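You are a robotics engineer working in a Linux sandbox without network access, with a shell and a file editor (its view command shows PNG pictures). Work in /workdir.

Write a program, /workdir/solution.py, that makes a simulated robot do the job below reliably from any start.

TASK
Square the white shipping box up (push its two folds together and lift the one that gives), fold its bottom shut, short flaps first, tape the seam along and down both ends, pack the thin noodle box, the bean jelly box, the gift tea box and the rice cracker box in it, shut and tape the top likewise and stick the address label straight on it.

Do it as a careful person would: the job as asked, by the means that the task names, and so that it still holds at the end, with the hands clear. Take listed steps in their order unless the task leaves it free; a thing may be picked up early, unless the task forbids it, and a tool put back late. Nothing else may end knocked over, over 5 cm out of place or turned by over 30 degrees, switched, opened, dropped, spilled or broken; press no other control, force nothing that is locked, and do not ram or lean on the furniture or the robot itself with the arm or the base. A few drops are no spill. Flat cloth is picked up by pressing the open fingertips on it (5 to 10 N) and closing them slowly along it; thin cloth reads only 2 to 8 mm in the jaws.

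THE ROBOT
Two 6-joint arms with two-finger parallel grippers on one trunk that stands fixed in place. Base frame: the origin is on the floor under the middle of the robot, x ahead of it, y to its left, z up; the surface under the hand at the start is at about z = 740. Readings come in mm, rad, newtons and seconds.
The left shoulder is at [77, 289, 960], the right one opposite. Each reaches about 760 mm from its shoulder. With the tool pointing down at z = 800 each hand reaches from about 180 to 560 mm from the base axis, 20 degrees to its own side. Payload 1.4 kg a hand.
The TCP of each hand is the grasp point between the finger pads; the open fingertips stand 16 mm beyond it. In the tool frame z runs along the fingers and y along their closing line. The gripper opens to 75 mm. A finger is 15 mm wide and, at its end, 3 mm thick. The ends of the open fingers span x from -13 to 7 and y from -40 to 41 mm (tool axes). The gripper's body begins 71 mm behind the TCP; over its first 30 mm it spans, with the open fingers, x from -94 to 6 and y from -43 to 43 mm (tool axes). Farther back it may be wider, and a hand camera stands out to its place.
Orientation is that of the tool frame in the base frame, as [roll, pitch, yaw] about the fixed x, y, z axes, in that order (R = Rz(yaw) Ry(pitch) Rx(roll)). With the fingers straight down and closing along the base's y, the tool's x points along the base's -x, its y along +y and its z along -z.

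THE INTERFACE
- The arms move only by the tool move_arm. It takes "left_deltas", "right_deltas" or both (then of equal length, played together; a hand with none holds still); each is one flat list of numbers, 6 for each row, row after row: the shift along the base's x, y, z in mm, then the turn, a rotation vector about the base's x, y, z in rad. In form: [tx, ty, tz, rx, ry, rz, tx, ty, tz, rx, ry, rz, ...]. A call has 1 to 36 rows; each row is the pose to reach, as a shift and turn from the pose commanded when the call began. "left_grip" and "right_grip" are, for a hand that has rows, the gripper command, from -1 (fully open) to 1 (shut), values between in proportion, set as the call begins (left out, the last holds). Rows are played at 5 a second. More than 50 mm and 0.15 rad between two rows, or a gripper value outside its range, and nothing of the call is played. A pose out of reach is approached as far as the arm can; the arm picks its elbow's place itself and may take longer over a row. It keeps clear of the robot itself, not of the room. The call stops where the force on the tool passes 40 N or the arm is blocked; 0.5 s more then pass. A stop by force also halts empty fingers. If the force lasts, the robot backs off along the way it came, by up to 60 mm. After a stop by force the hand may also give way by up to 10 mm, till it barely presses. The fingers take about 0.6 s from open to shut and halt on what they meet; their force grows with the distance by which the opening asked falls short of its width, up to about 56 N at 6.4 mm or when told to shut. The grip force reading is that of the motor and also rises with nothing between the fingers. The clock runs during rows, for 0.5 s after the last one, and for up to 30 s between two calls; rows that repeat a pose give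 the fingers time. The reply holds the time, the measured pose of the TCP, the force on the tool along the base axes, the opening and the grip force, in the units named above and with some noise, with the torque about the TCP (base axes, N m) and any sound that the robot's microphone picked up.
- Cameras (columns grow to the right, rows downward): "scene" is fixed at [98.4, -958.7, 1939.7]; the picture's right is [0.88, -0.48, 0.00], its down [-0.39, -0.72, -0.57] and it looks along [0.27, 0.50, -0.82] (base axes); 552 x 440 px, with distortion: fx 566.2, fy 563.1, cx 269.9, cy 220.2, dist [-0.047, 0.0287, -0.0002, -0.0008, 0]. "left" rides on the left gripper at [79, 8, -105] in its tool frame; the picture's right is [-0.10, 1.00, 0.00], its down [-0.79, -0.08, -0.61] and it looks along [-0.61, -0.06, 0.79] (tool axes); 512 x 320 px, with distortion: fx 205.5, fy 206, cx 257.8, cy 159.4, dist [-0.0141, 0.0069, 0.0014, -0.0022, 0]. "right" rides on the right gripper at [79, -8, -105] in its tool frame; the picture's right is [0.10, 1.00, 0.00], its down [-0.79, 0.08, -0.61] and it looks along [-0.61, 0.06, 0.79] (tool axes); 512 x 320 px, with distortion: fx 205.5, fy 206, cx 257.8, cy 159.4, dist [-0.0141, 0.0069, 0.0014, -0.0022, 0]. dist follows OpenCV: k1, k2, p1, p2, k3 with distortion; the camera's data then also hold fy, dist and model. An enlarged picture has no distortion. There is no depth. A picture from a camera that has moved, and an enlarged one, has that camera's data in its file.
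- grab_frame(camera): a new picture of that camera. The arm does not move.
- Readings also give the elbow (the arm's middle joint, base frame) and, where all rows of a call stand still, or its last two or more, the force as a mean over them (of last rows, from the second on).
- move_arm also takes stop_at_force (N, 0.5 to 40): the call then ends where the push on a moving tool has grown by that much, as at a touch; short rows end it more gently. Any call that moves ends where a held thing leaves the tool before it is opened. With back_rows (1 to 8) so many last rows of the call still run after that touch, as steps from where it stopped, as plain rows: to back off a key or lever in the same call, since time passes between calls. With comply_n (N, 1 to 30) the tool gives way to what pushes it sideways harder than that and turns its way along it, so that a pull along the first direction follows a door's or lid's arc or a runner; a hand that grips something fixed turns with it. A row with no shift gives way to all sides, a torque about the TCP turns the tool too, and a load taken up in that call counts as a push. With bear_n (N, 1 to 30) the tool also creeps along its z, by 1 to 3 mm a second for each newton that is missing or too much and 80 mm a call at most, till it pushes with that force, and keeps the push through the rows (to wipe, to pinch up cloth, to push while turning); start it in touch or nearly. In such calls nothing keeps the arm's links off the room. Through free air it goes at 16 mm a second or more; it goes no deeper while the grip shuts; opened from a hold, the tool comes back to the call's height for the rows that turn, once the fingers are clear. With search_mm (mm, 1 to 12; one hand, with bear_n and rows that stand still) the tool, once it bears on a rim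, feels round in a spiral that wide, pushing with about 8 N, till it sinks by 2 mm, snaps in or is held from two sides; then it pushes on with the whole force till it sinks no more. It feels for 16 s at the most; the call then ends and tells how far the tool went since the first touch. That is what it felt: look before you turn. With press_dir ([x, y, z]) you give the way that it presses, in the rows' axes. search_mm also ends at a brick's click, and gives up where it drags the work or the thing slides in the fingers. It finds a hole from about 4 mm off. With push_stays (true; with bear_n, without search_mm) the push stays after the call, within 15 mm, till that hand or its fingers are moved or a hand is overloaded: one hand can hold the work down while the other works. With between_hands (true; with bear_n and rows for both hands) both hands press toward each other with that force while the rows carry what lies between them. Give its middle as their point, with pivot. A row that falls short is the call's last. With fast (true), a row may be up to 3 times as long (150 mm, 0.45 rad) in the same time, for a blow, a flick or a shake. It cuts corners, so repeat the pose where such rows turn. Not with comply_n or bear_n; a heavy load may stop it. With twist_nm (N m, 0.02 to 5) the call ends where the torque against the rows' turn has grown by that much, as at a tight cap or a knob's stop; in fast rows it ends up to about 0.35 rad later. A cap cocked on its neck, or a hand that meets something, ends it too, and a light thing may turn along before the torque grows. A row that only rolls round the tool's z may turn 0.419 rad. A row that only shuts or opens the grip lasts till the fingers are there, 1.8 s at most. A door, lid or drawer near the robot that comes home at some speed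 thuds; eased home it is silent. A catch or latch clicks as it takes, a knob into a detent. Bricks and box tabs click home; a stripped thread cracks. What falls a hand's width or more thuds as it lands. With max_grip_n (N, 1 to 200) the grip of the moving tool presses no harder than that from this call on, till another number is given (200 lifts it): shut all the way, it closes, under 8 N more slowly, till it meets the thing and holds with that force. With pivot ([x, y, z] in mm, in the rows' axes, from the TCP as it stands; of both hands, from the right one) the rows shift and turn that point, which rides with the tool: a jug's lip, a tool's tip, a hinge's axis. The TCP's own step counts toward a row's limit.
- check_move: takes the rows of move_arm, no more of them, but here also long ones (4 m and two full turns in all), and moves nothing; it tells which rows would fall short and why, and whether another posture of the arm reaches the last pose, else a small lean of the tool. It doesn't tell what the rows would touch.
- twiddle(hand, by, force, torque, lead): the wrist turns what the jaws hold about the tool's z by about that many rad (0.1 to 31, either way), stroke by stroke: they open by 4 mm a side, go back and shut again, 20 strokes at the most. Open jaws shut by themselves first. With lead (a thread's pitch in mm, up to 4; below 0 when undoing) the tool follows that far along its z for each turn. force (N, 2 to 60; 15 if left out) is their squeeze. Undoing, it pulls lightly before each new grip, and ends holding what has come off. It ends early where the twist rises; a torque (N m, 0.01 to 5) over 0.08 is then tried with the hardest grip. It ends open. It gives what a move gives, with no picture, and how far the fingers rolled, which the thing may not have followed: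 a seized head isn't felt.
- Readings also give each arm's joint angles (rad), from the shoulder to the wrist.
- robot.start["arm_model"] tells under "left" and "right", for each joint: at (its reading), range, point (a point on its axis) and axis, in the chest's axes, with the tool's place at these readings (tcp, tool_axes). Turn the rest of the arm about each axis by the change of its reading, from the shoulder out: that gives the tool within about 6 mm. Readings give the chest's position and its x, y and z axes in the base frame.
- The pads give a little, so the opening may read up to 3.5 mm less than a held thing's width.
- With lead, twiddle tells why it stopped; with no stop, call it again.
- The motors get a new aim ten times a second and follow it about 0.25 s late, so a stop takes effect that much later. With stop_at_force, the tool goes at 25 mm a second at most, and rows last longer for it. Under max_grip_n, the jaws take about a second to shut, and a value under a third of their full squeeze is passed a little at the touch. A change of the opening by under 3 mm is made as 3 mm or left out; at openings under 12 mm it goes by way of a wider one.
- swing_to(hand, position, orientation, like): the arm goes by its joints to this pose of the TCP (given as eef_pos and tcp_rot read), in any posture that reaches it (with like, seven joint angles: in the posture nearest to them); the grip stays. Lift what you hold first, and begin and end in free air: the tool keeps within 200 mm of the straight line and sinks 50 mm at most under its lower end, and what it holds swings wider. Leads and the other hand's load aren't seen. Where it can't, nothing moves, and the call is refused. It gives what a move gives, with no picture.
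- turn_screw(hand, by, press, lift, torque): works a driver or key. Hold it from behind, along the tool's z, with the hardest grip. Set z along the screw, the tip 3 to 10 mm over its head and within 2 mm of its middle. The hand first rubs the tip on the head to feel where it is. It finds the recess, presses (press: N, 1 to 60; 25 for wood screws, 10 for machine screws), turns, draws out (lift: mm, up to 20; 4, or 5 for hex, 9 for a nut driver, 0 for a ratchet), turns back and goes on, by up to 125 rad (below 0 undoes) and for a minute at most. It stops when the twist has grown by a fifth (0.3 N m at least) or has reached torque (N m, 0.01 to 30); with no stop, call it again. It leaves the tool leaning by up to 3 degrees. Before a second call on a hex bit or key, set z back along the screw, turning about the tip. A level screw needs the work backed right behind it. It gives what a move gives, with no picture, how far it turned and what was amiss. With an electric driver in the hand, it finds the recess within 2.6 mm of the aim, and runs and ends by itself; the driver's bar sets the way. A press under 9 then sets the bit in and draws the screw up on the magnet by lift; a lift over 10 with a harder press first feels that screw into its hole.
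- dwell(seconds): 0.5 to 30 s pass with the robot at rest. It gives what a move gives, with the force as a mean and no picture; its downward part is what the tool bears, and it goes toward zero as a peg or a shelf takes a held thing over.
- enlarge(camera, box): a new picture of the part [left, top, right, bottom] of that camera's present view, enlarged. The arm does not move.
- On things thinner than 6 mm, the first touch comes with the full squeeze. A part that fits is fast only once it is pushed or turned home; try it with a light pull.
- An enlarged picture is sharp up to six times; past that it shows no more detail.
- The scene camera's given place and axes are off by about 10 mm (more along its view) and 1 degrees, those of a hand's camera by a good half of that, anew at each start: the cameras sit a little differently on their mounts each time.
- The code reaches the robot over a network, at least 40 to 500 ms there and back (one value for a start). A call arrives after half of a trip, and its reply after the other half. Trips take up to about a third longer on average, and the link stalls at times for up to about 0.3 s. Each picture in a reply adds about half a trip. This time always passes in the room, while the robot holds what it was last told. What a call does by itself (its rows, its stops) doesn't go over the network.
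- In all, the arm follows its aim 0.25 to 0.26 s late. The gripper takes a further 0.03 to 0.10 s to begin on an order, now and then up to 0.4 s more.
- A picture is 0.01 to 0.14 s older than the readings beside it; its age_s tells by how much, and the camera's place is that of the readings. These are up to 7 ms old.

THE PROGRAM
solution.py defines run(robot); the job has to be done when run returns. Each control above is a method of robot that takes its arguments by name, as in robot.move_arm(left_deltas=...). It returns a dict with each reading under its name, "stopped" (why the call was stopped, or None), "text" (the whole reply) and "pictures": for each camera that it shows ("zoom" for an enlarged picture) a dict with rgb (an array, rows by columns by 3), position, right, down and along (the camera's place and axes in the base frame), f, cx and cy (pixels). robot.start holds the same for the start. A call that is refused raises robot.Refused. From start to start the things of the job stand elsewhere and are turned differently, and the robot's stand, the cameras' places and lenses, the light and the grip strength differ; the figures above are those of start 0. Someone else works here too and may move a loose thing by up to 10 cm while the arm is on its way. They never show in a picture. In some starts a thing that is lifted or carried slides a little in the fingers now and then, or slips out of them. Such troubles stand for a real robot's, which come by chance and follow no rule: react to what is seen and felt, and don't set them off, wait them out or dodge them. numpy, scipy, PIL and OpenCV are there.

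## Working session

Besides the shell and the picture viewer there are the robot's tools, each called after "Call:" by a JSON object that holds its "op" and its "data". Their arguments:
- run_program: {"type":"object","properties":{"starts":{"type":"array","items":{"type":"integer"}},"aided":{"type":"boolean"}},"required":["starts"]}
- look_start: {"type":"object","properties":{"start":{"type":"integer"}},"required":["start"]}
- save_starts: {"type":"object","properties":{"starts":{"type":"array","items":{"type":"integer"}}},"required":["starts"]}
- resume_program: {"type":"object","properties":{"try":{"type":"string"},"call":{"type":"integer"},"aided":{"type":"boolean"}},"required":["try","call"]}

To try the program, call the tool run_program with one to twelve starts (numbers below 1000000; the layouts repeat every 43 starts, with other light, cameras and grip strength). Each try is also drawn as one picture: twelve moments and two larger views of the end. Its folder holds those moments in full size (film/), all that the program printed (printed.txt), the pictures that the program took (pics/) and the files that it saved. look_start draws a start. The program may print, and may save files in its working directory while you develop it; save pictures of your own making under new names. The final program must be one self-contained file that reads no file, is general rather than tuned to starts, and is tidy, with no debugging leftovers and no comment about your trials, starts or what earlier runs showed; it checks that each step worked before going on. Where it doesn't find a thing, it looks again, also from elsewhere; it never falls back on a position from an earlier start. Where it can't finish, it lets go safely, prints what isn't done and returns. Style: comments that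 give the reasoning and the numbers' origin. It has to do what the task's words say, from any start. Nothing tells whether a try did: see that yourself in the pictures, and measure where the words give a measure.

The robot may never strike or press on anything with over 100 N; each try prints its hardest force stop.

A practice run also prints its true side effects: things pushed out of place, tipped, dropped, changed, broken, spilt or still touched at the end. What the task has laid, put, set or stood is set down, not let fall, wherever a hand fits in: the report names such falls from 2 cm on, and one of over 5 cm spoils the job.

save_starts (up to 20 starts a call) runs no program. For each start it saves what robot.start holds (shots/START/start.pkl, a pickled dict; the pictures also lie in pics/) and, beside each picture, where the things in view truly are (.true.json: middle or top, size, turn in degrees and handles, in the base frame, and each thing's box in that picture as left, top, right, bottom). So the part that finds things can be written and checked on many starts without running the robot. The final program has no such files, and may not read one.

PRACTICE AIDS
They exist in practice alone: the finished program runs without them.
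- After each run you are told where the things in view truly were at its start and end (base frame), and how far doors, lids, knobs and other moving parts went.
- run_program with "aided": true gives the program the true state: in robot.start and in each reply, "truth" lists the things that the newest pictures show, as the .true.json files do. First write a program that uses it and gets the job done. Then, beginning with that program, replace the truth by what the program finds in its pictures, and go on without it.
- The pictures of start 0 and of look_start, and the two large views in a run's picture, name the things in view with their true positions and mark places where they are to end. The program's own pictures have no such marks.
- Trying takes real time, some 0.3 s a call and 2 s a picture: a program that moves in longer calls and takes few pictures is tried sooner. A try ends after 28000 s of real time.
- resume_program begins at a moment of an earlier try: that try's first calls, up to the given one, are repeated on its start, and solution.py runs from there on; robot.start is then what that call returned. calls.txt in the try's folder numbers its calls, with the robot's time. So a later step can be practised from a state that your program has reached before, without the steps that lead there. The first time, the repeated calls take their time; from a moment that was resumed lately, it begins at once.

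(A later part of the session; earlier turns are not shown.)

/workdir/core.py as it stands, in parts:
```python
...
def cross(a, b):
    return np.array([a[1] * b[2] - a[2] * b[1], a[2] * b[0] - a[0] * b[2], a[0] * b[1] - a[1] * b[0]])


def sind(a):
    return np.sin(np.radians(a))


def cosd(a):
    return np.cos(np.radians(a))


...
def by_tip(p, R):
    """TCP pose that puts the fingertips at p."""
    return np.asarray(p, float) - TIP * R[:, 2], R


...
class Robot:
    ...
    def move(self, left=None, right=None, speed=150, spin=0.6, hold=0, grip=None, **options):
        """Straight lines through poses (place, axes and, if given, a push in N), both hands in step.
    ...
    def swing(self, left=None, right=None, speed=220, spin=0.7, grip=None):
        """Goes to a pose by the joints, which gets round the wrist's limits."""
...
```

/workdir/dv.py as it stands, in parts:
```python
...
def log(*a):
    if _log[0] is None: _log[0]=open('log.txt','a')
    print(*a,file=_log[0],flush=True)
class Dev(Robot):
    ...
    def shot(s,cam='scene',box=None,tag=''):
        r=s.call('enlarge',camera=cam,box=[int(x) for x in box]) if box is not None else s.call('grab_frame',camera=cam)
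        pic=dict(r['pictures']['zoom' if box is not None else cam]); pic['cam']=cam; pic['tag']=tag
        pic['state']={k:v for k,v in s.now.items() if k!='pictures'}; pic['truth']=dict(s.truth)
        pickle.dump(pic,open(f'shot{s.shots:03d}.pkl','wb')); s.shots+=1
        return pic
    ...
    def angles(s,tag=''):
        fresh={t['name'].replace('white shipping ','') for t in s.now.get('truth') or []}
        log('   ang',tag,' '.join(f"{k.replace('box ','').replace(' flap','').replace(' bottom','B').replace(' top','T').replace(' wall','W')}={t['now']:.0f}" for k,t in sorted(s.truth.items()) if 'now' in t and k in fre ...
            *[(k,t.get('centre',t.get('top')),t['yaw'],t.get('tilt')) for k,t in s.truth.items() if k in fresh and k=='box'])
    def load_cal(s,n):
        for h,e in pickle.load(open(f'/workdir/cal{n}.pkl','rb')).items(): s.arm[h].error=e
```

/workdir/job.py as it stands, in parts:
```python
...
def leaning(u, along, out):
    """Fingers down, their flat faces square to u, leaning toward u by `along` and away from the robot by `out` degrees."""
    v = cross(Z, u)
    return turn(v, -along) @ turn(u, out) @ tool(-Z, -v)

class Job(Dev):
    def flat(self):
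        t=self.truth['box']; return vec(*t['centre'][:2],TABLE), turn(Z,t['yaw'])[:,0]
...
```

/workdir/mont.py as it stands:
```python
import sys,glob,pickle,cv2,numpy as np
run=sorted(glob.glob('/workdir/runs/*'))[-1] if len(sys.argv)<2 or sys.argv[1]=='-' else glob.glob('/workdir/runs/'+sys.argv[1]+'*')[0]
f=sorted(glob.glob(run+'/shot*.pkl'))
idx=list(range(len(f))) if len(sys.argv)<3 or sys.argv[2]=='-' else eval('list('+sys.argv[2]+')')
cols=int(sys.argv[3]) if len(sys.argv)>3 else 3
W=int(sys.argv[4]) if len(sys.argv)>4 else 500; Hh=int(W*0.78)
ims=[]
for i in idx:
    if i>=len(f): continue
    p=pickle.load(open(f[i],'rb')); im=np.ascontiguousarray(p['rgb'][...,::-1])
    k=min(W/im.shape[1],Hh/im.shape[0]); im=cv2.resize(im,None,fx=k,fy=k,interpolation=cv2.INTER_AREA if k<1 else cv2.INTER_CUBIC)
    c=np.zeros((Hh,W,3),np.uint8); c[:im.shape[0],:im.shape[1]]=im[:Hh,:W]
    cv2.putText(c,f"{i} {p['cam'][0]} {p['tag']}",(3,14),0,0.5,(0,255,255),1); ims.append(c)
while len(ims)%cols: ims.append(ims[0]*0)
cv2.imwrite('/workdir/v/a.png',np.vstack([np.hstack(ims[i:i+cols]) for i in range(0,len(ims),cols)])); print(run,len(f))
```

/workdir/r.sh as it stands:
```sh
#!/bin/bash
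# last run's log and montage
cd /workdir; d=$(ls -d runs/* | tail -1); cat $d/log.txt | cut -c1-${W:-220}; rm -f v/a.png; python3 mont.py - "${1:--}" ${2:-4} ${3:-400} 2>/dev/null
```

Call:
{"op": "run_program", "data": {"starts": [0], "aided": true}}

```text
start 0: the program crashed; ended at 33 s after 19 calls; force stops 1, the hardest at 40 N; side effects: none; picture: runs/021_start0/film.png
truly, at the start (base frame, mm): white shipping box middle [407.0, -203.0, 742.0], turned -99.0 degrees; thin noodle box middle [559.0, 148.0, 754.0], turned -15.0 degrees; white shipping box inside top [363.0, -196.0, 828.0], turned -99.0 degrees; bean jelly box middle [393.0, -26.0, 755.0], turned -8.0 degrees; gift tea box middle [407.0, 55.0, 760.0], turned -1.0 degrees; rice cracker box middle [396.0, 154.0, 760.0], turned -90.0 degrees; address label middle [597.0, -10.0, 815.0], turned -67.0 degrees; white shipping box left bottom flap middle [324.0, -154.0, 749.0], turned to 0.0 degrees (shut 90.0, open 0.0); white shipping box front bottom flap middle [315.0, -188.0, 742.0], turned to 0.0 degrees (shut 90.0, open 0.0); white shipping box left wall middle [413.0, -168.0, 749.0], turned to 2.0 degrees (shut 90.0, open 0.0); white shipping box back bottom flap middle [287.0, -355.0, 752.0], turned to 0.0 degrees (shut 90.0, open 0.0); white shipping box back wall middle [380.0, -371.0, 752.0], turned to 178.0 degrees (shut 90.0, open 0.0); white shipping box left top flap middle [502.0, -183.0, 749.0], turned to 0.0 degrees (shut 90.0, open 0.0); white shipping box front top flap middle [500.0, -218.0, 742.0], turned to 0.0 degrees (shut 90.0, open 0.0); white shipping box right bottom flap middle [285.0, -391.0, 745.0], turned to -0.0 degrees (shut 90.0,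 open 0.0); white shipping box right wall middle [374.0, -405.0, 745.0], turned to 2.0 degrees (shut 90.0, open 0.0)
truly, at the end (base frame, mm): white shipping box middle [411.0, -335.0, 742.0], turned -93.0 degrees; thin noodle box middle [559.0, 148.0, 754.0], turned -15.0 degrees; white shipping box inside top [366.0, -333.0, 828.0], turned -93.0 degrees; bean jelly box middle [393.0, -26.0, 755.0], turned -8.0 degrees; gift tea box middle [407.0, 55.0, 760.0], turned -1.0 degrees; rice cracker box middle [396.0, 154.0, 760.0], turned -90.0 degrees; address label middle [597.0, -10.0, 815.0], turned -67.0 degrees; white shipping box back bottom flap middle [308.0, -500.0, 751.0], turned to 0.4 degrees (shut 90.0, open 0.0); white shipping box right bottom flap middle [310.0, -535.0, 745.0], turned to -0.1 degrees (shut 90.0, open 0.0); label feeder middle [621.0, 1.0, 777.0], turned -67.0 degrees; white shipping box back wall middle [402.0, -505.0, 752.0], turned to 178.0 degrees (shut 90.0, open 0.0); white shipping box right wall middle [400.0, -540.0, 745.0], turned to 2.0 degrees (shut 90.0, open 0.0); white shipping box back top flap middle [495.0, -510.0, 751.0], turned to 0.3 degrees (shut 90.0, open 0.0); blue tape gun middle [462.0, -684.0, 769.0], turned -10.0 degrees; white shipping box front bottom flap middle [317.0, -330.0, 742.0], turned to 0.0 degrees (shut 90.0, open 0.0); white shipping box left bottom flap middle [323.0, -296.0, 748.0], turned to 0.3 degrees (shut 90.0, open 0.0)
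truly, parts that move: white shipping box left bottom flap turns from 90 (shut) to 0 (open) degrees: 0 at the start, 0 to 0.4 on the way, 0.3 at the end; white shipping box front bottom flap turns from 90 (shut) to 0 (open) degrees: 0 at the start, 0 to 0 on the way, 0 at the end; white shipping box left wall turns from 90 (shut) to 0 (open) degrees: 2 at the start, 2 to 2 on the way, 2 at the end; white shipping box back bottom flap turns from 90 (shut) to 0 (open) degrees: 0 at the start, 0 to 0.4 on the way, 0.4 at the end; white shipping box back wall turns from 90 (shut) to 0 (open) degrees: 178 at the start, 178 to 178 on the way, 178 at the end; white shipping box left top flap turns from 90 (shut) to 0 (open) degrees: 0 at the start, 0 to 0.3 on the way, 0.3 at the end; white shipping box front top flap turns from 90 (shut) to 0 (open) degrees: 0 at the start, 0 to 0 on the way, 0 at the end; white shipping box right bottom flap turns from 90 (shut) to 0 (open) degrees: -0 at the start, -0.1 to -0 on the way, -0.1 at the end
Traceback (most recent call last):
  File "solution.py", line 6, in run
    b.tumble(c,u,(-33,35),183,168,O+40*u-50*cross(Z,u)); b.save('up')
    ~~~~~~~~^^^^^^^^^^^^^^^^^^^^^^^^^^^^^^^^^^^^^^^^^^^
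  File "/workdir/job.py", line 81, in tumble
    self.swing(**{h: w[0] for h, w in both(mid + 170 * Z, off=35).items()})
    ~~~~~~~~~~^^^^^^^^^^^^^^^^^^^^^^^^^^^^^^^^^^^^^^^^^^^^^^^^^^^^^^^^^^^^^
  File "/workdir/core.py", line 308, in swing
    raise Trouble(f'the {h} hand cannot reach {np.round(pose[0])} ({room:.2f}, {np.round(end, 2).tolist()})')
core.Trouble: the left hand cannot reach [ 378. -252.  957.] (-0.02, [0.95, 1.24, 0.15, 1.04, 1.4, 1.02])
```

```bash
/workdir/r.sh | sed 's/backB=-\?0 //;s/ [a-z]*[BT]=-\?0//g'
```

```text
first (20, 15) shift 125 [32, 15] out 0
down t=5.1 l tip=[423. -71. 741.] e=[0.6 1.7 1. ] er=[0.2 0.1 0.2] F=[ 0.3 -0.6  4.3] g=0.0
down t=5.1 r tip=[ 356.1 -505.4  744.7] e=[2.2 0.3 1.9] er=[ 0.2 -0.2 -0.1] F=[-0.2  0.9  2.8] g=0.0
touch t=6.6 l tip=[421.6 -73.9 741.6] e=[ 1.5 13.2  1.8] er=[1.7 0.3 0.7] F=[-1.8  4.8  4.5] g=0.0
touch t=6.6 r tip=[ 357.6 -491.8  742.8] e=[ 1.  -3.7 -0. ] er=[-0.3  0.  -0.1] F=[-0.3 -1.7 -0.2] g=0.0
span 8 407.9792069680951 396.83624361148617
   ang  backW=178 leftW=2 rightW=2 ('box', [407.0, -196.0, 767.0], -99.0, 12)
span 14 403.0675788763671 396.83624361148617
   ang  backW=178 leftW=2 rightW=2 ('box', [408.0, -196.0, 767.0], -99.0, 12)
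   ! stopped in row 15 (left hand): the force on the tool passed its limit at 40 N (the readings are from after the stop); the commanded pose is now the measured one
90 t=19.0 l tip=[ 410.3 -213.3  741. ] e=[ 8.5 -7.7  0.7] er=[-2.4 -0.2  1.4] F=[-7.7 12.2  6.2] g=0.0
90 t=19.0 r tip=[ 368.9 -411.2  874.5] e=[  5.   30.1 -26.4] er=[ 8.4 -0.8 -0.3] F=[-4.2 -0.3 -0.4] g=0.0
   ang  backW=178 leftW=2 rightW=2 ('box', [411.0, -335.0, 742.0], -93.0, 0)
   walls [ 406.5 -420.   747. ] -93.1 2.0 [-1.0, 0.05, 0.0]
## checkpoint sq90 call 13
top t=26.6 r tip=[ 385.8 -317.6  835.2] e=[  4.8  17.3 -16.1] er=[ 5.  -1.7 -0.8] F=[-2.6 -1.7  0.2] g=0.0
   stale walls {'box front top flap', 'box back bottom flap', 'box front bottom flap', 'label feeder', 'gift tea box', 'rice cracker box', 'box left top flap', 'box left bottom flap', 'box inside', 'bean jelly box', 'add
   ang  backW=178 leftW=2 ('box', [411.0, -335.0, 742.0], -93.0, 0)
   walls [ 406.5 -420.   747. ] -93.1 2.0 [-1.0, 0.05, 0.0]
   stale walls {'box right bottom flap', 'box back bottom flap', 'box front bottom flap', 'label feeder', 'gift tea box', 'rice cracker box', 'box left bottom flap', 'box inside', 'bean jelly box', 'address label', 'box 
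   ang  backW=178 rightW=2 ('box', [411.0, -335.0, 742.0], -93.0, 0)
   walls [ 406.5 -420.   747. ] -93.1 2.0 [-1.0, 0.05, 0.0]
   stale walls {'box right bottom flap', 'box back bottom flap', 'box front bottom flap', 'label feeder', 'gift tea box', 'rice cracker box', 'box left bottom flap', 'box inside', 'bean jelly box', 'address label', 'box 
   ang  backW=178 rightW=2 ('box', [411.0, -335.0, 742.0], -93.0, 0)
   walls [ 406.5 -420.   747. ] -93.1 2.0 [-1.0, 0.05, 0.0]
## checkpoint square call 19
lean {'left': (38, 15), 'right': (38, 30)}
/workdir/runs/021_start0 6
```

```bash
cd /workdir && cat > solution.py <<'EOF'
import sys; sys.path.insert(0,'/workdir')
from job import *
def run(robot):
    b=Job(robot); b.load_cal(0)
    first=True
    for name,kl,ol,kr,orr in (('A',28,15,24,0),('B',28,0,24,0),('C',36,0,24,15),('D',36,15,24,0),('E',36,28,24,25),('F',20,15,24,0),('G',28,15,32,0)):
        O,u=b.flat(); Rb=np.c_[u,cross(Z,u),Z]; O=O+0.7*Z
        RL=leaning(u,kl,ol); RR=leaning(u,kr,orr)
        if first: b.swing(left=by_tip(O-132*u+80*Z,RL),right=by_tip(O+305*u+80*Z,RR),grip={'left':1,'right':1}); first=False
        b.move(left=by_tip(O-131*u+15*Z,RL),right=by_tip(O+308*u+20*Z,RR))
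        b.move(left=(*by_tip(O-129*u+0*Z,RL),-2*Z),right=by_tip(O+306*u+2*Z,RR),speed=40)
        def both(F,lift,deep=0):
            d=cosd(lift)*u+sind(lift)*Z
            return dict(left=(*by_tip(O-(122-deep)*u,RL),F*u-2*Z),right=(*by_tip(O-120*u+(416-deep)*d+2*Z,RR),-F*d))
        b.move(**both(0,0,7),speed=20); b.move(**both(6,0,0)); log(name,'tips',(b.tip('left')-O)@Rb,(b.tip('right')-O)@Rb)
        out=[]
        for F in (6,9,12,16,20):
            b.move(**both(F,5),speed=60,hold=2); b.shot('left'); a=b.truth['box left wall']['now']; out.append((F,a,b.truth['box']['tilt']))
            if a>6 or np.linalg.norm(b.tip('left')-b.tip('right'))<390: break
        log(name,out,'tips',(b.tip('left')-O)@Rb,(b.tip('right')-O)@Rb)
        b.move(**both(2,5)); b.move(**both(0,0,3),speed=60)
        b.move(**both(0,0,-8)); b.move(left=by_tip(O-131*u+40*Z,RL),right=by_tip(O+308*u+40*Z,RR)); b.shot(); b.angles()
EOF
```

```text
(no output)
```

Call:
{"op": "run_program", "data": {"starts": [0], "aided": true}}

```text
start 0: the program ran to its end; ended at 146 s after 126 calls; force stops 0; side effects: none; picture: runs/022_start0/film.png
truly, at the start (base frame, mm): white shipping box middle [407.0, -203.0, 742.0], turned -99.0 degrees; thin noodle box middle [559.0, 148.0, 754.0], turned -15.0 degrees; white shipping box inside top [363.0, -196.0, 828.0], turned -99.0 degrees; bean jelly box middle [393.0, -26.0, 755.0], turned -8.0 degrees; gift tea box middle [407.0, 55.0, 760.0], turned -1.0 degrees; rice cracker box middle [396.0, 154.0, 760.0], turned -90.0 degrees; address label middle [597.0, -10.0, 815.0], turned -67.0 degrees; white shipping box left bottom flap middle [324.0, -154.0, 749.0], turned to 0.0 degrees (shut 90.0, open 0.0);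 white shipping box front bottom flap middle [315.0, -188.0, 742.0], turned to 0.0 degrees (shut 90.0, open 0.0); white shipping box left wall middle [413.0, -168.0, 749.0], turned to 2.0 degrees (shut 90.0, open 0.0); white shipping box back bottom flap middle [287.0, -355.0, 752.0], turned to 0.0 degrees (shut 90.0, open 0.0); white shipping box back wall middle [380.0, -371.0, 752.0], turned to 178.0 degrees (shut 90.0, open 0.0); white shipping box left top flap middle [502.0, -183.0, 749.0], turned to 0.0 degrees (shut 90.0, open 0.0); white shipping box front top flap middle [500.0, -218.0, 742.0], turned to 0.0 degrees (shut 90.0, open 0.0); white shipping box right bottom flap middle [285.0, -391.0, 745.0], turned to -0.0 degrees (shut 90.0, open 0.0); white shipping box right wall middle [374.0, -405.0, 745.0], turned to 2.0 degrees (shut 90.0, open 0.0)
truly, at the end (base frame, mm): white shipping box middle [399.0, -247.0, 742.0], turned -103.0 degrees; thin noodle box middle [559.0, 148.0, 754.0], turned -15.0 degrees; white shipping box inside top [356.0, -237.0, 828.0], turned -103.0 degrees; bean jelly box middle [392.0, -27.0, 755.0], turned -7.0 degrees; gift tea box middle [407.0, 55.0, 760.0], turned -1.0 degrees; rice cracker box middle [396.0, 154.0, 760.0], turned -90.0 degrees; address label middle [597.0, -10.0, 815.0], turned -67.0 degrees; white shipping box right wall middle [354.0, -447.0, 745.0], turned to 2.0 degrees (shut 90.0, open 0.0); white shipping box back wall middle [362.0, -413.0, 752.0], turned to 178.0 degrees (shut 90.0, open 0.0); white shipping box right top flap middle [442.0, -467.0, 745.0], turned to 0.0 degrees (shut 90.0, open 0.0); white shipping box right bottom flap middle [266.0, -427.0, 745.0], turned to 0.0 degrees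 (shut 90.0, open 0.0); white shipping box left wall middle [407.0, -213.0, 749.0], turned to 2.0 degrees (shut 90.0, open 0.0); white shipping box back top flap middle [453.0, -434.0, 751.0], turned to 0.3 degrees (shut 90.0, open 0.0); white shipping box back bottom flap middle [270.0, -392.0, 751.0], turned to 0.3 degrees (shut 90.0, open 0.0); white shipping box left bottom flap middle [320.0, -193.0, 749.0], turned to -0.1 degrees (shut 90.0, open 0.0); white shipping box left top flap middle [495.0, -233.0, 748.0], turned to 0.3 degrees (shut 90.0, open 0.0)
truly, parts that move: white shipping box left bottom flap turns from 90 (shut) to 0 (open) degrees: 0 at the start, -0.6 to 0.1 on the way, -0.1 at the end; white shipping box front bottom flap turns from 90 (shut) to 0 (open) degrees: 0 at the start, 0 to 0.2 on the way, 0 at the end; white shipping box left wall turns from 90 (shut) to 0 (open) degrees: 2 at the start, 2 to 13.1 on the way, 2 at the end; white shipping box back bottom flap turns from 90 (shut) to 0 (open) degrees: 0 at the start, 0 to 0.4 on the way, 0.3 at the end; white shipping box back wall turns from 90 (shut) to 0 (open) degrees: 178 at the start, 166.9 to 178 on the way, 178 at the end; white shipping box left top flap turns from 90 (shut) to 0 (open) degrees: 0 at the start, 0 to 0.4 on the way, 0.3 at the end; white shipping box front top flap turns from 90 (shut) to 0 (open) degrees: 0 at the start, 0 to 0 on the way, 0 at the end; white shipping box right bottom flap turns from 90 (shut) to 0 (open) degrees: -0 at the start, -0 to -0 on the way, 0 at the end
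```

```bash
/workdir/r.sh | sed 's/backB=-\?0 //;s/ [a-z]*[BT]=-\?0//g'
```

```text
A tips [-121.4   -0.6    2.1] [294.3   1.4   2.8]
A [(6, 2.0, 4), (9, 2.0, 4), (12, 2.0, 4), (16, 2.0, 5), (20, 13.1, 0)] tips [-115.4   -3.2    3.5] [287.2   0.6  34.2]
   ang  backW=178 leftW=2 rightW=2 ('box', [406.0, -211.0, 742.0], -99.0, 0)
B tips [-125.1   -1.1    0.2] [290.2   1.9   2. ]
B [(6, 2.0, 4), (9, 2.0, 4), (12, 2.0, 4), (16, 2.0, 4), (20, 2.0, 4)] tips [-119.9   -2.7    1.5] [283.7  -1.2  33. ]
   ang  backW=178 leftB=-1 leftW=2 rightW=2 ('box', [406.0, -207.0, 742.0], -100.0, 0)
C tips [-118.8    0.9    2. ] [296.4   0.4   3.2]
C [(6, 2.0, 4), (9, 2.0, 5), (12, 2.0, 5), (16, 2.0, 5), (20, 12.9, 0)] tips [-112.9   -0.     3.2] [289.1  -6.3  34. ]
   ang  backW=178 leftW=2 rightW=2 ('box', [404.0, -221.0, 742.0], -101.0, 0)
D tips [-125.3   -0.6    2.1] [290.3  -0.2   1.1]
D [(6, 2.0, 4), (9, 2.0, 4), (12, 2.0, 4), (16, 2.0, 4), (20, 2.0, 4)] tips [-119.6   -1.8    4. ] [285.4   1.9  34. ]
   ang  backW=178 leftW=2 rightW=2 ('box', [405.0, -219.0, 742.0], -101.0, 0)
E tips [-123.1   -0.9    2.2] [294.3   0.1   1.3]
E [(6, 2.0, 4), (9, 2.0, 4), (12, 2.0, 4), (16, 2.0, 4), (20, 2.0, 4)] tips [-118.2   -2.1    4.2] [287.6  -5.7  32.7]
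   ang  backW=178 leftW=2 rightW=2 ('box', [405.0, -217.0, 742.0], -102.0, 0)
F tips [-124.7   -2.8    2.4] [291.    1.1   1.2]
F [(6, 2.0, 4), (9, 2.0, 4), (12, 2.0, 4), (16, 2.0, 4), (20, 2.0, 4)] tips [-118.9   -3.4    3.6] [284.7   1.3  34.2]
   ang  backW=178 leftW=2 rightW=2 ('box', [405.0, -216.0, 742.0], -102.0, 0)
G tips [-126.9   -3.2    1.6] [290.8   1.4   2.3]
G [(6, 2.0, 0)] tips [-102.9   -8.1    6.2] [276.9  -1.3  27.6]
   ang  backW=178 leftW=2 rightW=2 ('box', [399.0, -247.0, 742.0], -103.0, 0)
/workdir/runs/022_start0 38
```

```bash
cd /workdir && ls
```

```text
__pycache__
cal0.pkl
cal1.pkl
cal7.pkl
calib.py
calib2.py
calib3.py
core.py
core_old.py
dev.py
dv.py
edge.py
gr2.py
gunreach.py
job.py
kin.py
layouts.py
mkcal.py
mont.py
off.py
pics
r.sh
reach.py
rect.py
runs
shots
solution.py
start0
v
```

```bash
cd /workdir && cat core.py
```

```text
import numpy as np
import cv2
from scipy.ndimage import gaussian_filter, map_coordinates
from scipy.optimize import least_squares
from scipy.spatial.transform import Rotation

HANDS = ('left', 'right')
X, Y, Z = np.eye(3)
TABLE = 740.0
TIP = 16.0                      # the fingertips stand this far beyond the TCP


class Trouble(Exception):
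    """A step did not work and cannot be mended."""


def vec(*a):
    return np.array(a, float)


def unit(v):
    v = np.asarray(v, float)
    return v / np.linalg.norm(v)


def cross(a, b):
    return np.array([a[1] * b[2] - a[2] * b[1], a[2] * b[0] - a[0] * b[2], a[0] * b[1] - a[1] * b[0]])


def sind(a):
    return np.sin(np.radians(a))


def cosd(a):
    return np.cos(np.radians(a))


def wrap(a, period=360.0):
    return (a + period / 2) % period - period / 2


def heading(v):
    return float(np.degrees(np.arctan2(v[1], v[0])))


def rot(axis, angle):
    """Rotation matrix about a unit axis, angle in rad."""
    x, y, z = axis
    c, s = np.cos(angle), np.sin(angle)
    k = 1 - c
    return np.array([[c + x * x * k, x * y * k - z * s, x * z * k + y * s],
                     [y * x * k + z * s, c + y * y * k, y * z * k - x * s],
                     [z * x * k - y * s, z * y * k + x * s, c + z * z * k]])


def turn(axis, degrees):
    return rot(axis, np.radians(degrees))


def expm(v):
    n = np.linalg.norm(v)
    return np.eye(3) if n < 1e-12 else rot(np.asarray(v) / n, n)


def logm(R):
    v = vec(R[2, 1] - R[1, 2], R[0, 2] - R[2, 0], R[1, 0] - R[0, 1]) / 2
    s, c = np.linalg.norm(v), (np.trace(R) - 1) / 2
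    if c < -0.9:
        return Rotation.from_matrix(R).as_rotvec()
    return v if s < 1e-9 else v * np.arctan2(s, c) / s


def tool(z, x=None, y=None):
    """Tool orientation with the fingers along z and its x (or y) as near to the given one as can be."""
    z = unit(z)
    x = cross(y, z) if x is None else np.asarray(x, float)
    x = unit(x - z * (x @ z))
    return np.c_[x, cross(z, x), z]


def by_tip(p, R):
    """TCP pose that puts the fingertips at p."""
    return np.asarray(p, float) - TIP * R[:, 2], R


def between(a, b, s):
    return a[0] + (b[0] - a[0]) * s, expm(s * logm(b[1] @ a[1].T)) @ a[1]


# ---------------------------------------------------------------- the arms

class Arm:
    """Kinematics of one arm: as the motors read it, and as it truly stands."""
    JOINTS = [0, 1, 3, 4, 5, 6]                         # the third reading is a fixed dummy
    MASS = (1.24, 0.85, 0.46, 0.35, 0.7)                # kg, upper arm to gripper: rough, they only scale the sag
    SAG = np.radians([0, 0.045, 0.03, 0.42, 0.7, 0])    # rad per N m of gravity, measured with the hand cameras

    STIFF = vec(80, 80, 80, 12, 12, 12)                 # N m per rad by which a joint lags its command

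    def __init__(self, model, chest):
        self.at = np.array(model['at'])[self.JOINTS]
        self.range = np.array(model['range'])[self.JOINTS]
        self.point = np.array(model['point'])[self.JOINTS] + chest
        self.axis = np.array([unit(a) for a in np.array(model['axis'])[self.JOINTS]])
        self.tcp = np.array(model['tcp']) + chest
        self.axes = Rotation.from_matrix(np.array(model['tool_axes']).T).as_matrix()
        self.base = self.point[0]
        # Joint zeros (6, rad), tilt (2, rad) and shift (3, mm) of the foot, shift (3, mm) and turn (3, rad) of the camera.
        self.error = np.zeros(17)
        self.load = (0.0, np.zeros(3))                  # weight (N) and centre (tool axes) of what the hand holds
        self.works_at = TIP * Z                         # the point (tool axes) with which the hand pushes

    def chain(self, q):
        """TCP, tool axes, and each joint's point and axis for these joint angles."""
        R, t, points, axes = np.eye(3), np.zeros(3), [], []
        for p, a, d in zip(self.point, self.axis, q - self.at):
            points.append(R @ p + t)
            axes.append(R @ a)
            step = rot(a, d)
            t = t + R @ (p - step @ p)
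            R = R @ step
        return R @ self.tcp + t, R @ self.axes, np.array(points), np.array(axes)

    def sag(self, q):
        p, R, points, axes = self.chain(q)
        centres = np.vstack([(points[1:5] + points[2:6]) / 2, p + R @ vec(-40, 0, -100)])
        out = np.zeros(6)
        for i in range(1, 5):
            moment = (centres[i - 1:] - points[i]).T @ self.MASS[i - 1:]
            moment += (p + R @ self.load[1] - points[i]) * self.load[0] / 9.81
            out[i] = self.SAG[i] * (axes[i] @ cross(moment, -Z)) * 9.81e-3
        return out

    def command(self, q, push):
        """The pose to command so that the soft joints stand at q while they bear the load and push with this force."""
        p, R, points, axes = self.chain(q)
        torque = (np.cross(axes, p + R @ self.works_at - points) @ push
                  + np.cross(axes, p + R @ self.load[1] - points) @ Z * self.load[0]) / 1000
        return self.chain(np.clip(q + torque / self.STIFF, self.range[:, 0] + 0.004, self.range[:, 1] - 0.004))[:2]

    def foot(self, error):
        R = expm(vec(error[6], error[7], 0))
        return self.base - R @ self.base + error[8:11], R

    def true_pose(self, q, error=None, sag=None):
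        error = self.error if error is None else error
        p, R = self.chain(q + error[:6] + (self.sag(q) if sag is None else sag))[:2]
        t, F = self.foot(error)
        return F @ p + t, F @ R

    def solve(self, pose, q, steps=40):
        """Joint angles for a pose as the motors would read it, and by how much they miss it (mm)."""
        q = np.array(q, float)
        for _ in range(steps):
            p, R, points, axes = self.chain(q)
            miss = np.r_[pose[0] - p, 200 * logm(pose[1] @ R.T)]        # a rad counts as 200 mm, the hand's length
            if miss @ miss < 0.01:
                break
            J = np.vstack([np.cross(axes, p - points).T, 200 * axes.T])
            step = np.linalg.solve(J.T @ J + 30 * np.eye(6), J.T @ miss)
            step *= min(1.0, 0.5 / np.abs(step).max())
            new = np.clip(q + step, self.range[:, 0] - 0.3, self.range[:, 1] + 0.3)
            if np.abs(new - q).max() < 1e-4:
                break
            q = new
        return q, float(np.linalg.norm(miss))

    def readings_for(self, pose, q):
        """Joint readings at which the tool truly has this pose, and the room left (rad; below 0: out of reach)."""
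        t, F = self.foot(self.error)
        true, miss = self.solve((F.T @ (pose[0] - t), F.T @ pose[1]), q + self.error[:6])
        q = true - self.error[:6] - self.sag(true)
        room = min((q - self.range[:, 0]).min(), (self.range[:, 1] - q).min())
        return q, room if miss < 1 else min(room, -miss / 200)

    def posture(self, pose):
        """As readings_for, starting from an elbow-up posture that faces the pose."""
        wrist = pose[0] + pose[1] @ vec(-44, 0, -166)
        swing = np.radians(heading(wrist - self.base)) * self.axis[0, 2]
        return self.readings_for(pose, vec(swing, 0.5, 1.3, 0.7, 1.57, 0))


class Robot:
    """Moves the hands in true coordinates, and keeps track of what they were told."""

    def __init__(self, robot):
        self.robot = robot
        self.now = dict(robot.start)
        self.arm = {h: Arm(robot.start['arm_model'][h], np.array(robot.start['chest position'])) for h in HANDS}
        self.aim = {h: self.joints(h) for h in HANDS}            # commanded joint angles
        self.told = {h: self.read_pose(h) for h in HANDS}        # commanded pose, in the motors' terms
        self.push = {h: np.zeros(3) for h in HANDS}              # commanded push
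        self.scene_error = np.zeros(6)

    def call(self, name, **args):
        reply = getattr(self.robot, name)(**args)
        self.now.update(reply)
        return reply

    def joints(self, h):
        return np.array(self.now[h + '_joint angles'])[Arm.JOINTS]

    def read_pose(self, h):
        return np.array(self.now[h + '_eef_pos']), Rotation.from_euler('xyz', self.now[h + '_tcp_rot']).as_matrix()

    def pose(self, h):
        """Where the TCP truly is."""
        return self.arm[h].true_pose(self.joints(h))

    def goal(self, h):
        """Where the TCP would truly be if it followed its command."""
        return self.arm[h].true_pose(self.aim[h])

    def tip(self, h):
        p, R = self.pose(h)
        return p + TIP * R[:, 2]

    def gap(self, h):
        return self.now[h + '_finger_gap']

    def force(self, h):
        return np.array(self.now[h + '_ft_force'])

    def play(self, tracks, grip=None, **options):
        """Plays rows of (joint readings, push). Returns why it stopped, or None."""
        poses = {h: [self.told[h]] for h in tracks}
        for k in range(max(len(t) for t in tracks.values())):
            step = {h: (poses[h][-1], self.arm[h].command(*t[min(k, len(t) - 1)])) for h, t in tracks.items()}
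            parts = 1 + int(max(max(np.linalg.norm(a[0] - b[0]) / 48, np.linalg.norm(logm(a[1] @ b[1].T)) / 0.145)
                                for a, b in step.values()))         # a row may be 50 mm and 0.15 rad long
            for h, (a, b) in step.items():
                poses[h] += [between(a, b, (i + 1) / parts) for i in range(parts)]
        for first in range(1, len(next(iter(poses.values()))), 36):
            args = dict(options)
            for h in poses:
                p0, R0 = self.told[h]
                rows = poses[h][first:first + 36]
                args[h + '_deltas'] = [float(x) for p, R in rows for x in np.r_[p - p0, logm(R @ R0.T)]]
                self.told[h] = rows[-1]
                if grip and h in grip and first == 1:
                    args[h + '_grip'] = float(grip[h])
            reply = self.call('move_arm', **args)
            short = [line for line in reply['text'].split('\n') if 'out of reach' in line]
            if reply['stopped'] or short:
                for h in poses:
                    self.aim[h], self.push[h], self.told[h] = self.joints(h), np.zeros(3), self.read_pose(h)
                return reply['stopped'] or short[0]
        for h, t in tracks.items():
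            self.aim[h], self.push[h] = t[-1]
        return None

    def reach(self, h, pose, q):
        q, room = self.arm[h].readings_for(pose, q)
        if room < -0.06:
            raise Trouble(f'the {h} hand cannot reach {np.round(pose[0])} ({room:.2f}, {np.round(q, 2).tolist()})')
        return np.clip(q, self.arm[h].range[:, 0] + 0.004, self.arm[h].range[:, 1] - 0.004)

    def room(self, h, poses):
        """The least room (rad) that the joints have along these poses."""
        q, least = self.arm[h].posture(poses[0])
        for pose in poses[1:]:
            if least < -0.3:
                break
            q, room = self.arm[h].readings_for(pose, q)
            least = min(least, room)
        return least

    def choose(self, h, way, options, enough=0.15):
        """The first of the options for which the poses way(*option) are well in reach, else the one nearest to it."""
        best = None
        for option in options:
            room = self.room(h, way(*option))
            if room >= enough:
                return option
            if best is None or room > best[0]:
                best = room, option
        return best[1]

    def move(self, left=None, right=None, speed=150, spin=0.6, hold=0, grip=None, **options):
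        """Straight lines through poses (place, axes and, if given, a push in N), both hands in step.

        speed is in mm/s and spin in rad/s; a push changes by 12 N a second at most."""
        ways = {h: w if isinstance(w, list) else [w] for h, w in zip(HANDS, (left, right)) if w is not None}
        legs = max(len(w) for w in ways.values())
        for h, w in ways.items():
            w = [(*pose, np.zeros(3))[:3] for pose in w]
            ways[h] = [(*self.goal(h), self.push[h])] + w + [w[-1]] * (legs - len(w))
        tracks = {h: [(self.aim[h], self.push[h])] for h in ways}
        for k in range(legs):
            time = max(max(np.linalg.norm(w[k + 1][0] - w[k][0]) / speed + np.linalg.norm(w[k + 1][2] - w[k][2]) / 12,
                           np.linalg.norm(logm(w[k + 1][1] @ w[k][1].T)) / spin) for w in ways.values())
            n = max(1, int(np.ceil(time * 5 - 0.05)))               # five rows a second
            for h, w in ways.items():
                for s in np.arange(1, n + 1) / n:
                    q = self.reach(h, between(w[k], w[k + 1], s), tracks[h][-1][0])
                    tracks[h].append((q, w[k][2] + (w[k + 1][2] - w[k][2]) * s))
        return self.play({h: t[1:] + t[-1:] * hold for h, t in tracks.items()}, grip, **options)

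    def swing(self, left=None, right=None, speed=220, spin=0.7, grip=None):
        """Goes to a pose by the joints, which gets round the wrist's limits."""
        tracks = {}
        for h, pose in zip(HANDS, (left, right)):
            if pose is None:
                continue
            arm, start, n = self.arm[h], self.aim[h], 4
            end, room = arm.posture(pose)
            if room < 0:
                raise Trouble(f'the {h} hand cannot reach {np.round(pose[0])} ({room:.2f}, {np.round(end, 2).tolist()})')
            while True:
                rows = [arm.chain(start + (end - start) * i / n)[:2] for i in range(n + 1)]
                load = 5 * max(max(np.linalg.norm(a[0] - b[0]) / speed, np.linalg.norm(logm(a[1] @ b[1].T)) / spin)
                               for a, b in zip(rows, rows[1:]))
                if load <= 1:
                    break
                n = int(n * load) + 1
            tracks[h] = [(start + (end - start) * (i + 1) / n, np.zeros(3)) for i in range(n)]
        return self.play(tracks, grip)

    def settle(self, left=None, right=None, within=1.2, tries=3):
        """In free air: makes up for the joints' friction, which leaves the tool some mm short of its command."""
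        want = {h: self.reach(h, p, self.aim[h]) for h, p in zip(HANDS, (left, right)) if p is not None}
        for _ in range(tries):
            tracks = {h: [(self.aim[h] + np.clip(q - self.joints(h), -0.03, 0.03), np.zeros(3))] for h, q in want.items()
                      if np.linalg.norm(self.arm[h].true_pose(q)[0] - self.pose(h)[0]) > within}
            if not tracks:
                break
            self.play(tracks)

    def grip(self, h, value, rows=4, **options):
        return self.play({h: [(self.aim[h], self.push[h])] * rows}, {h: value}, **options)
```

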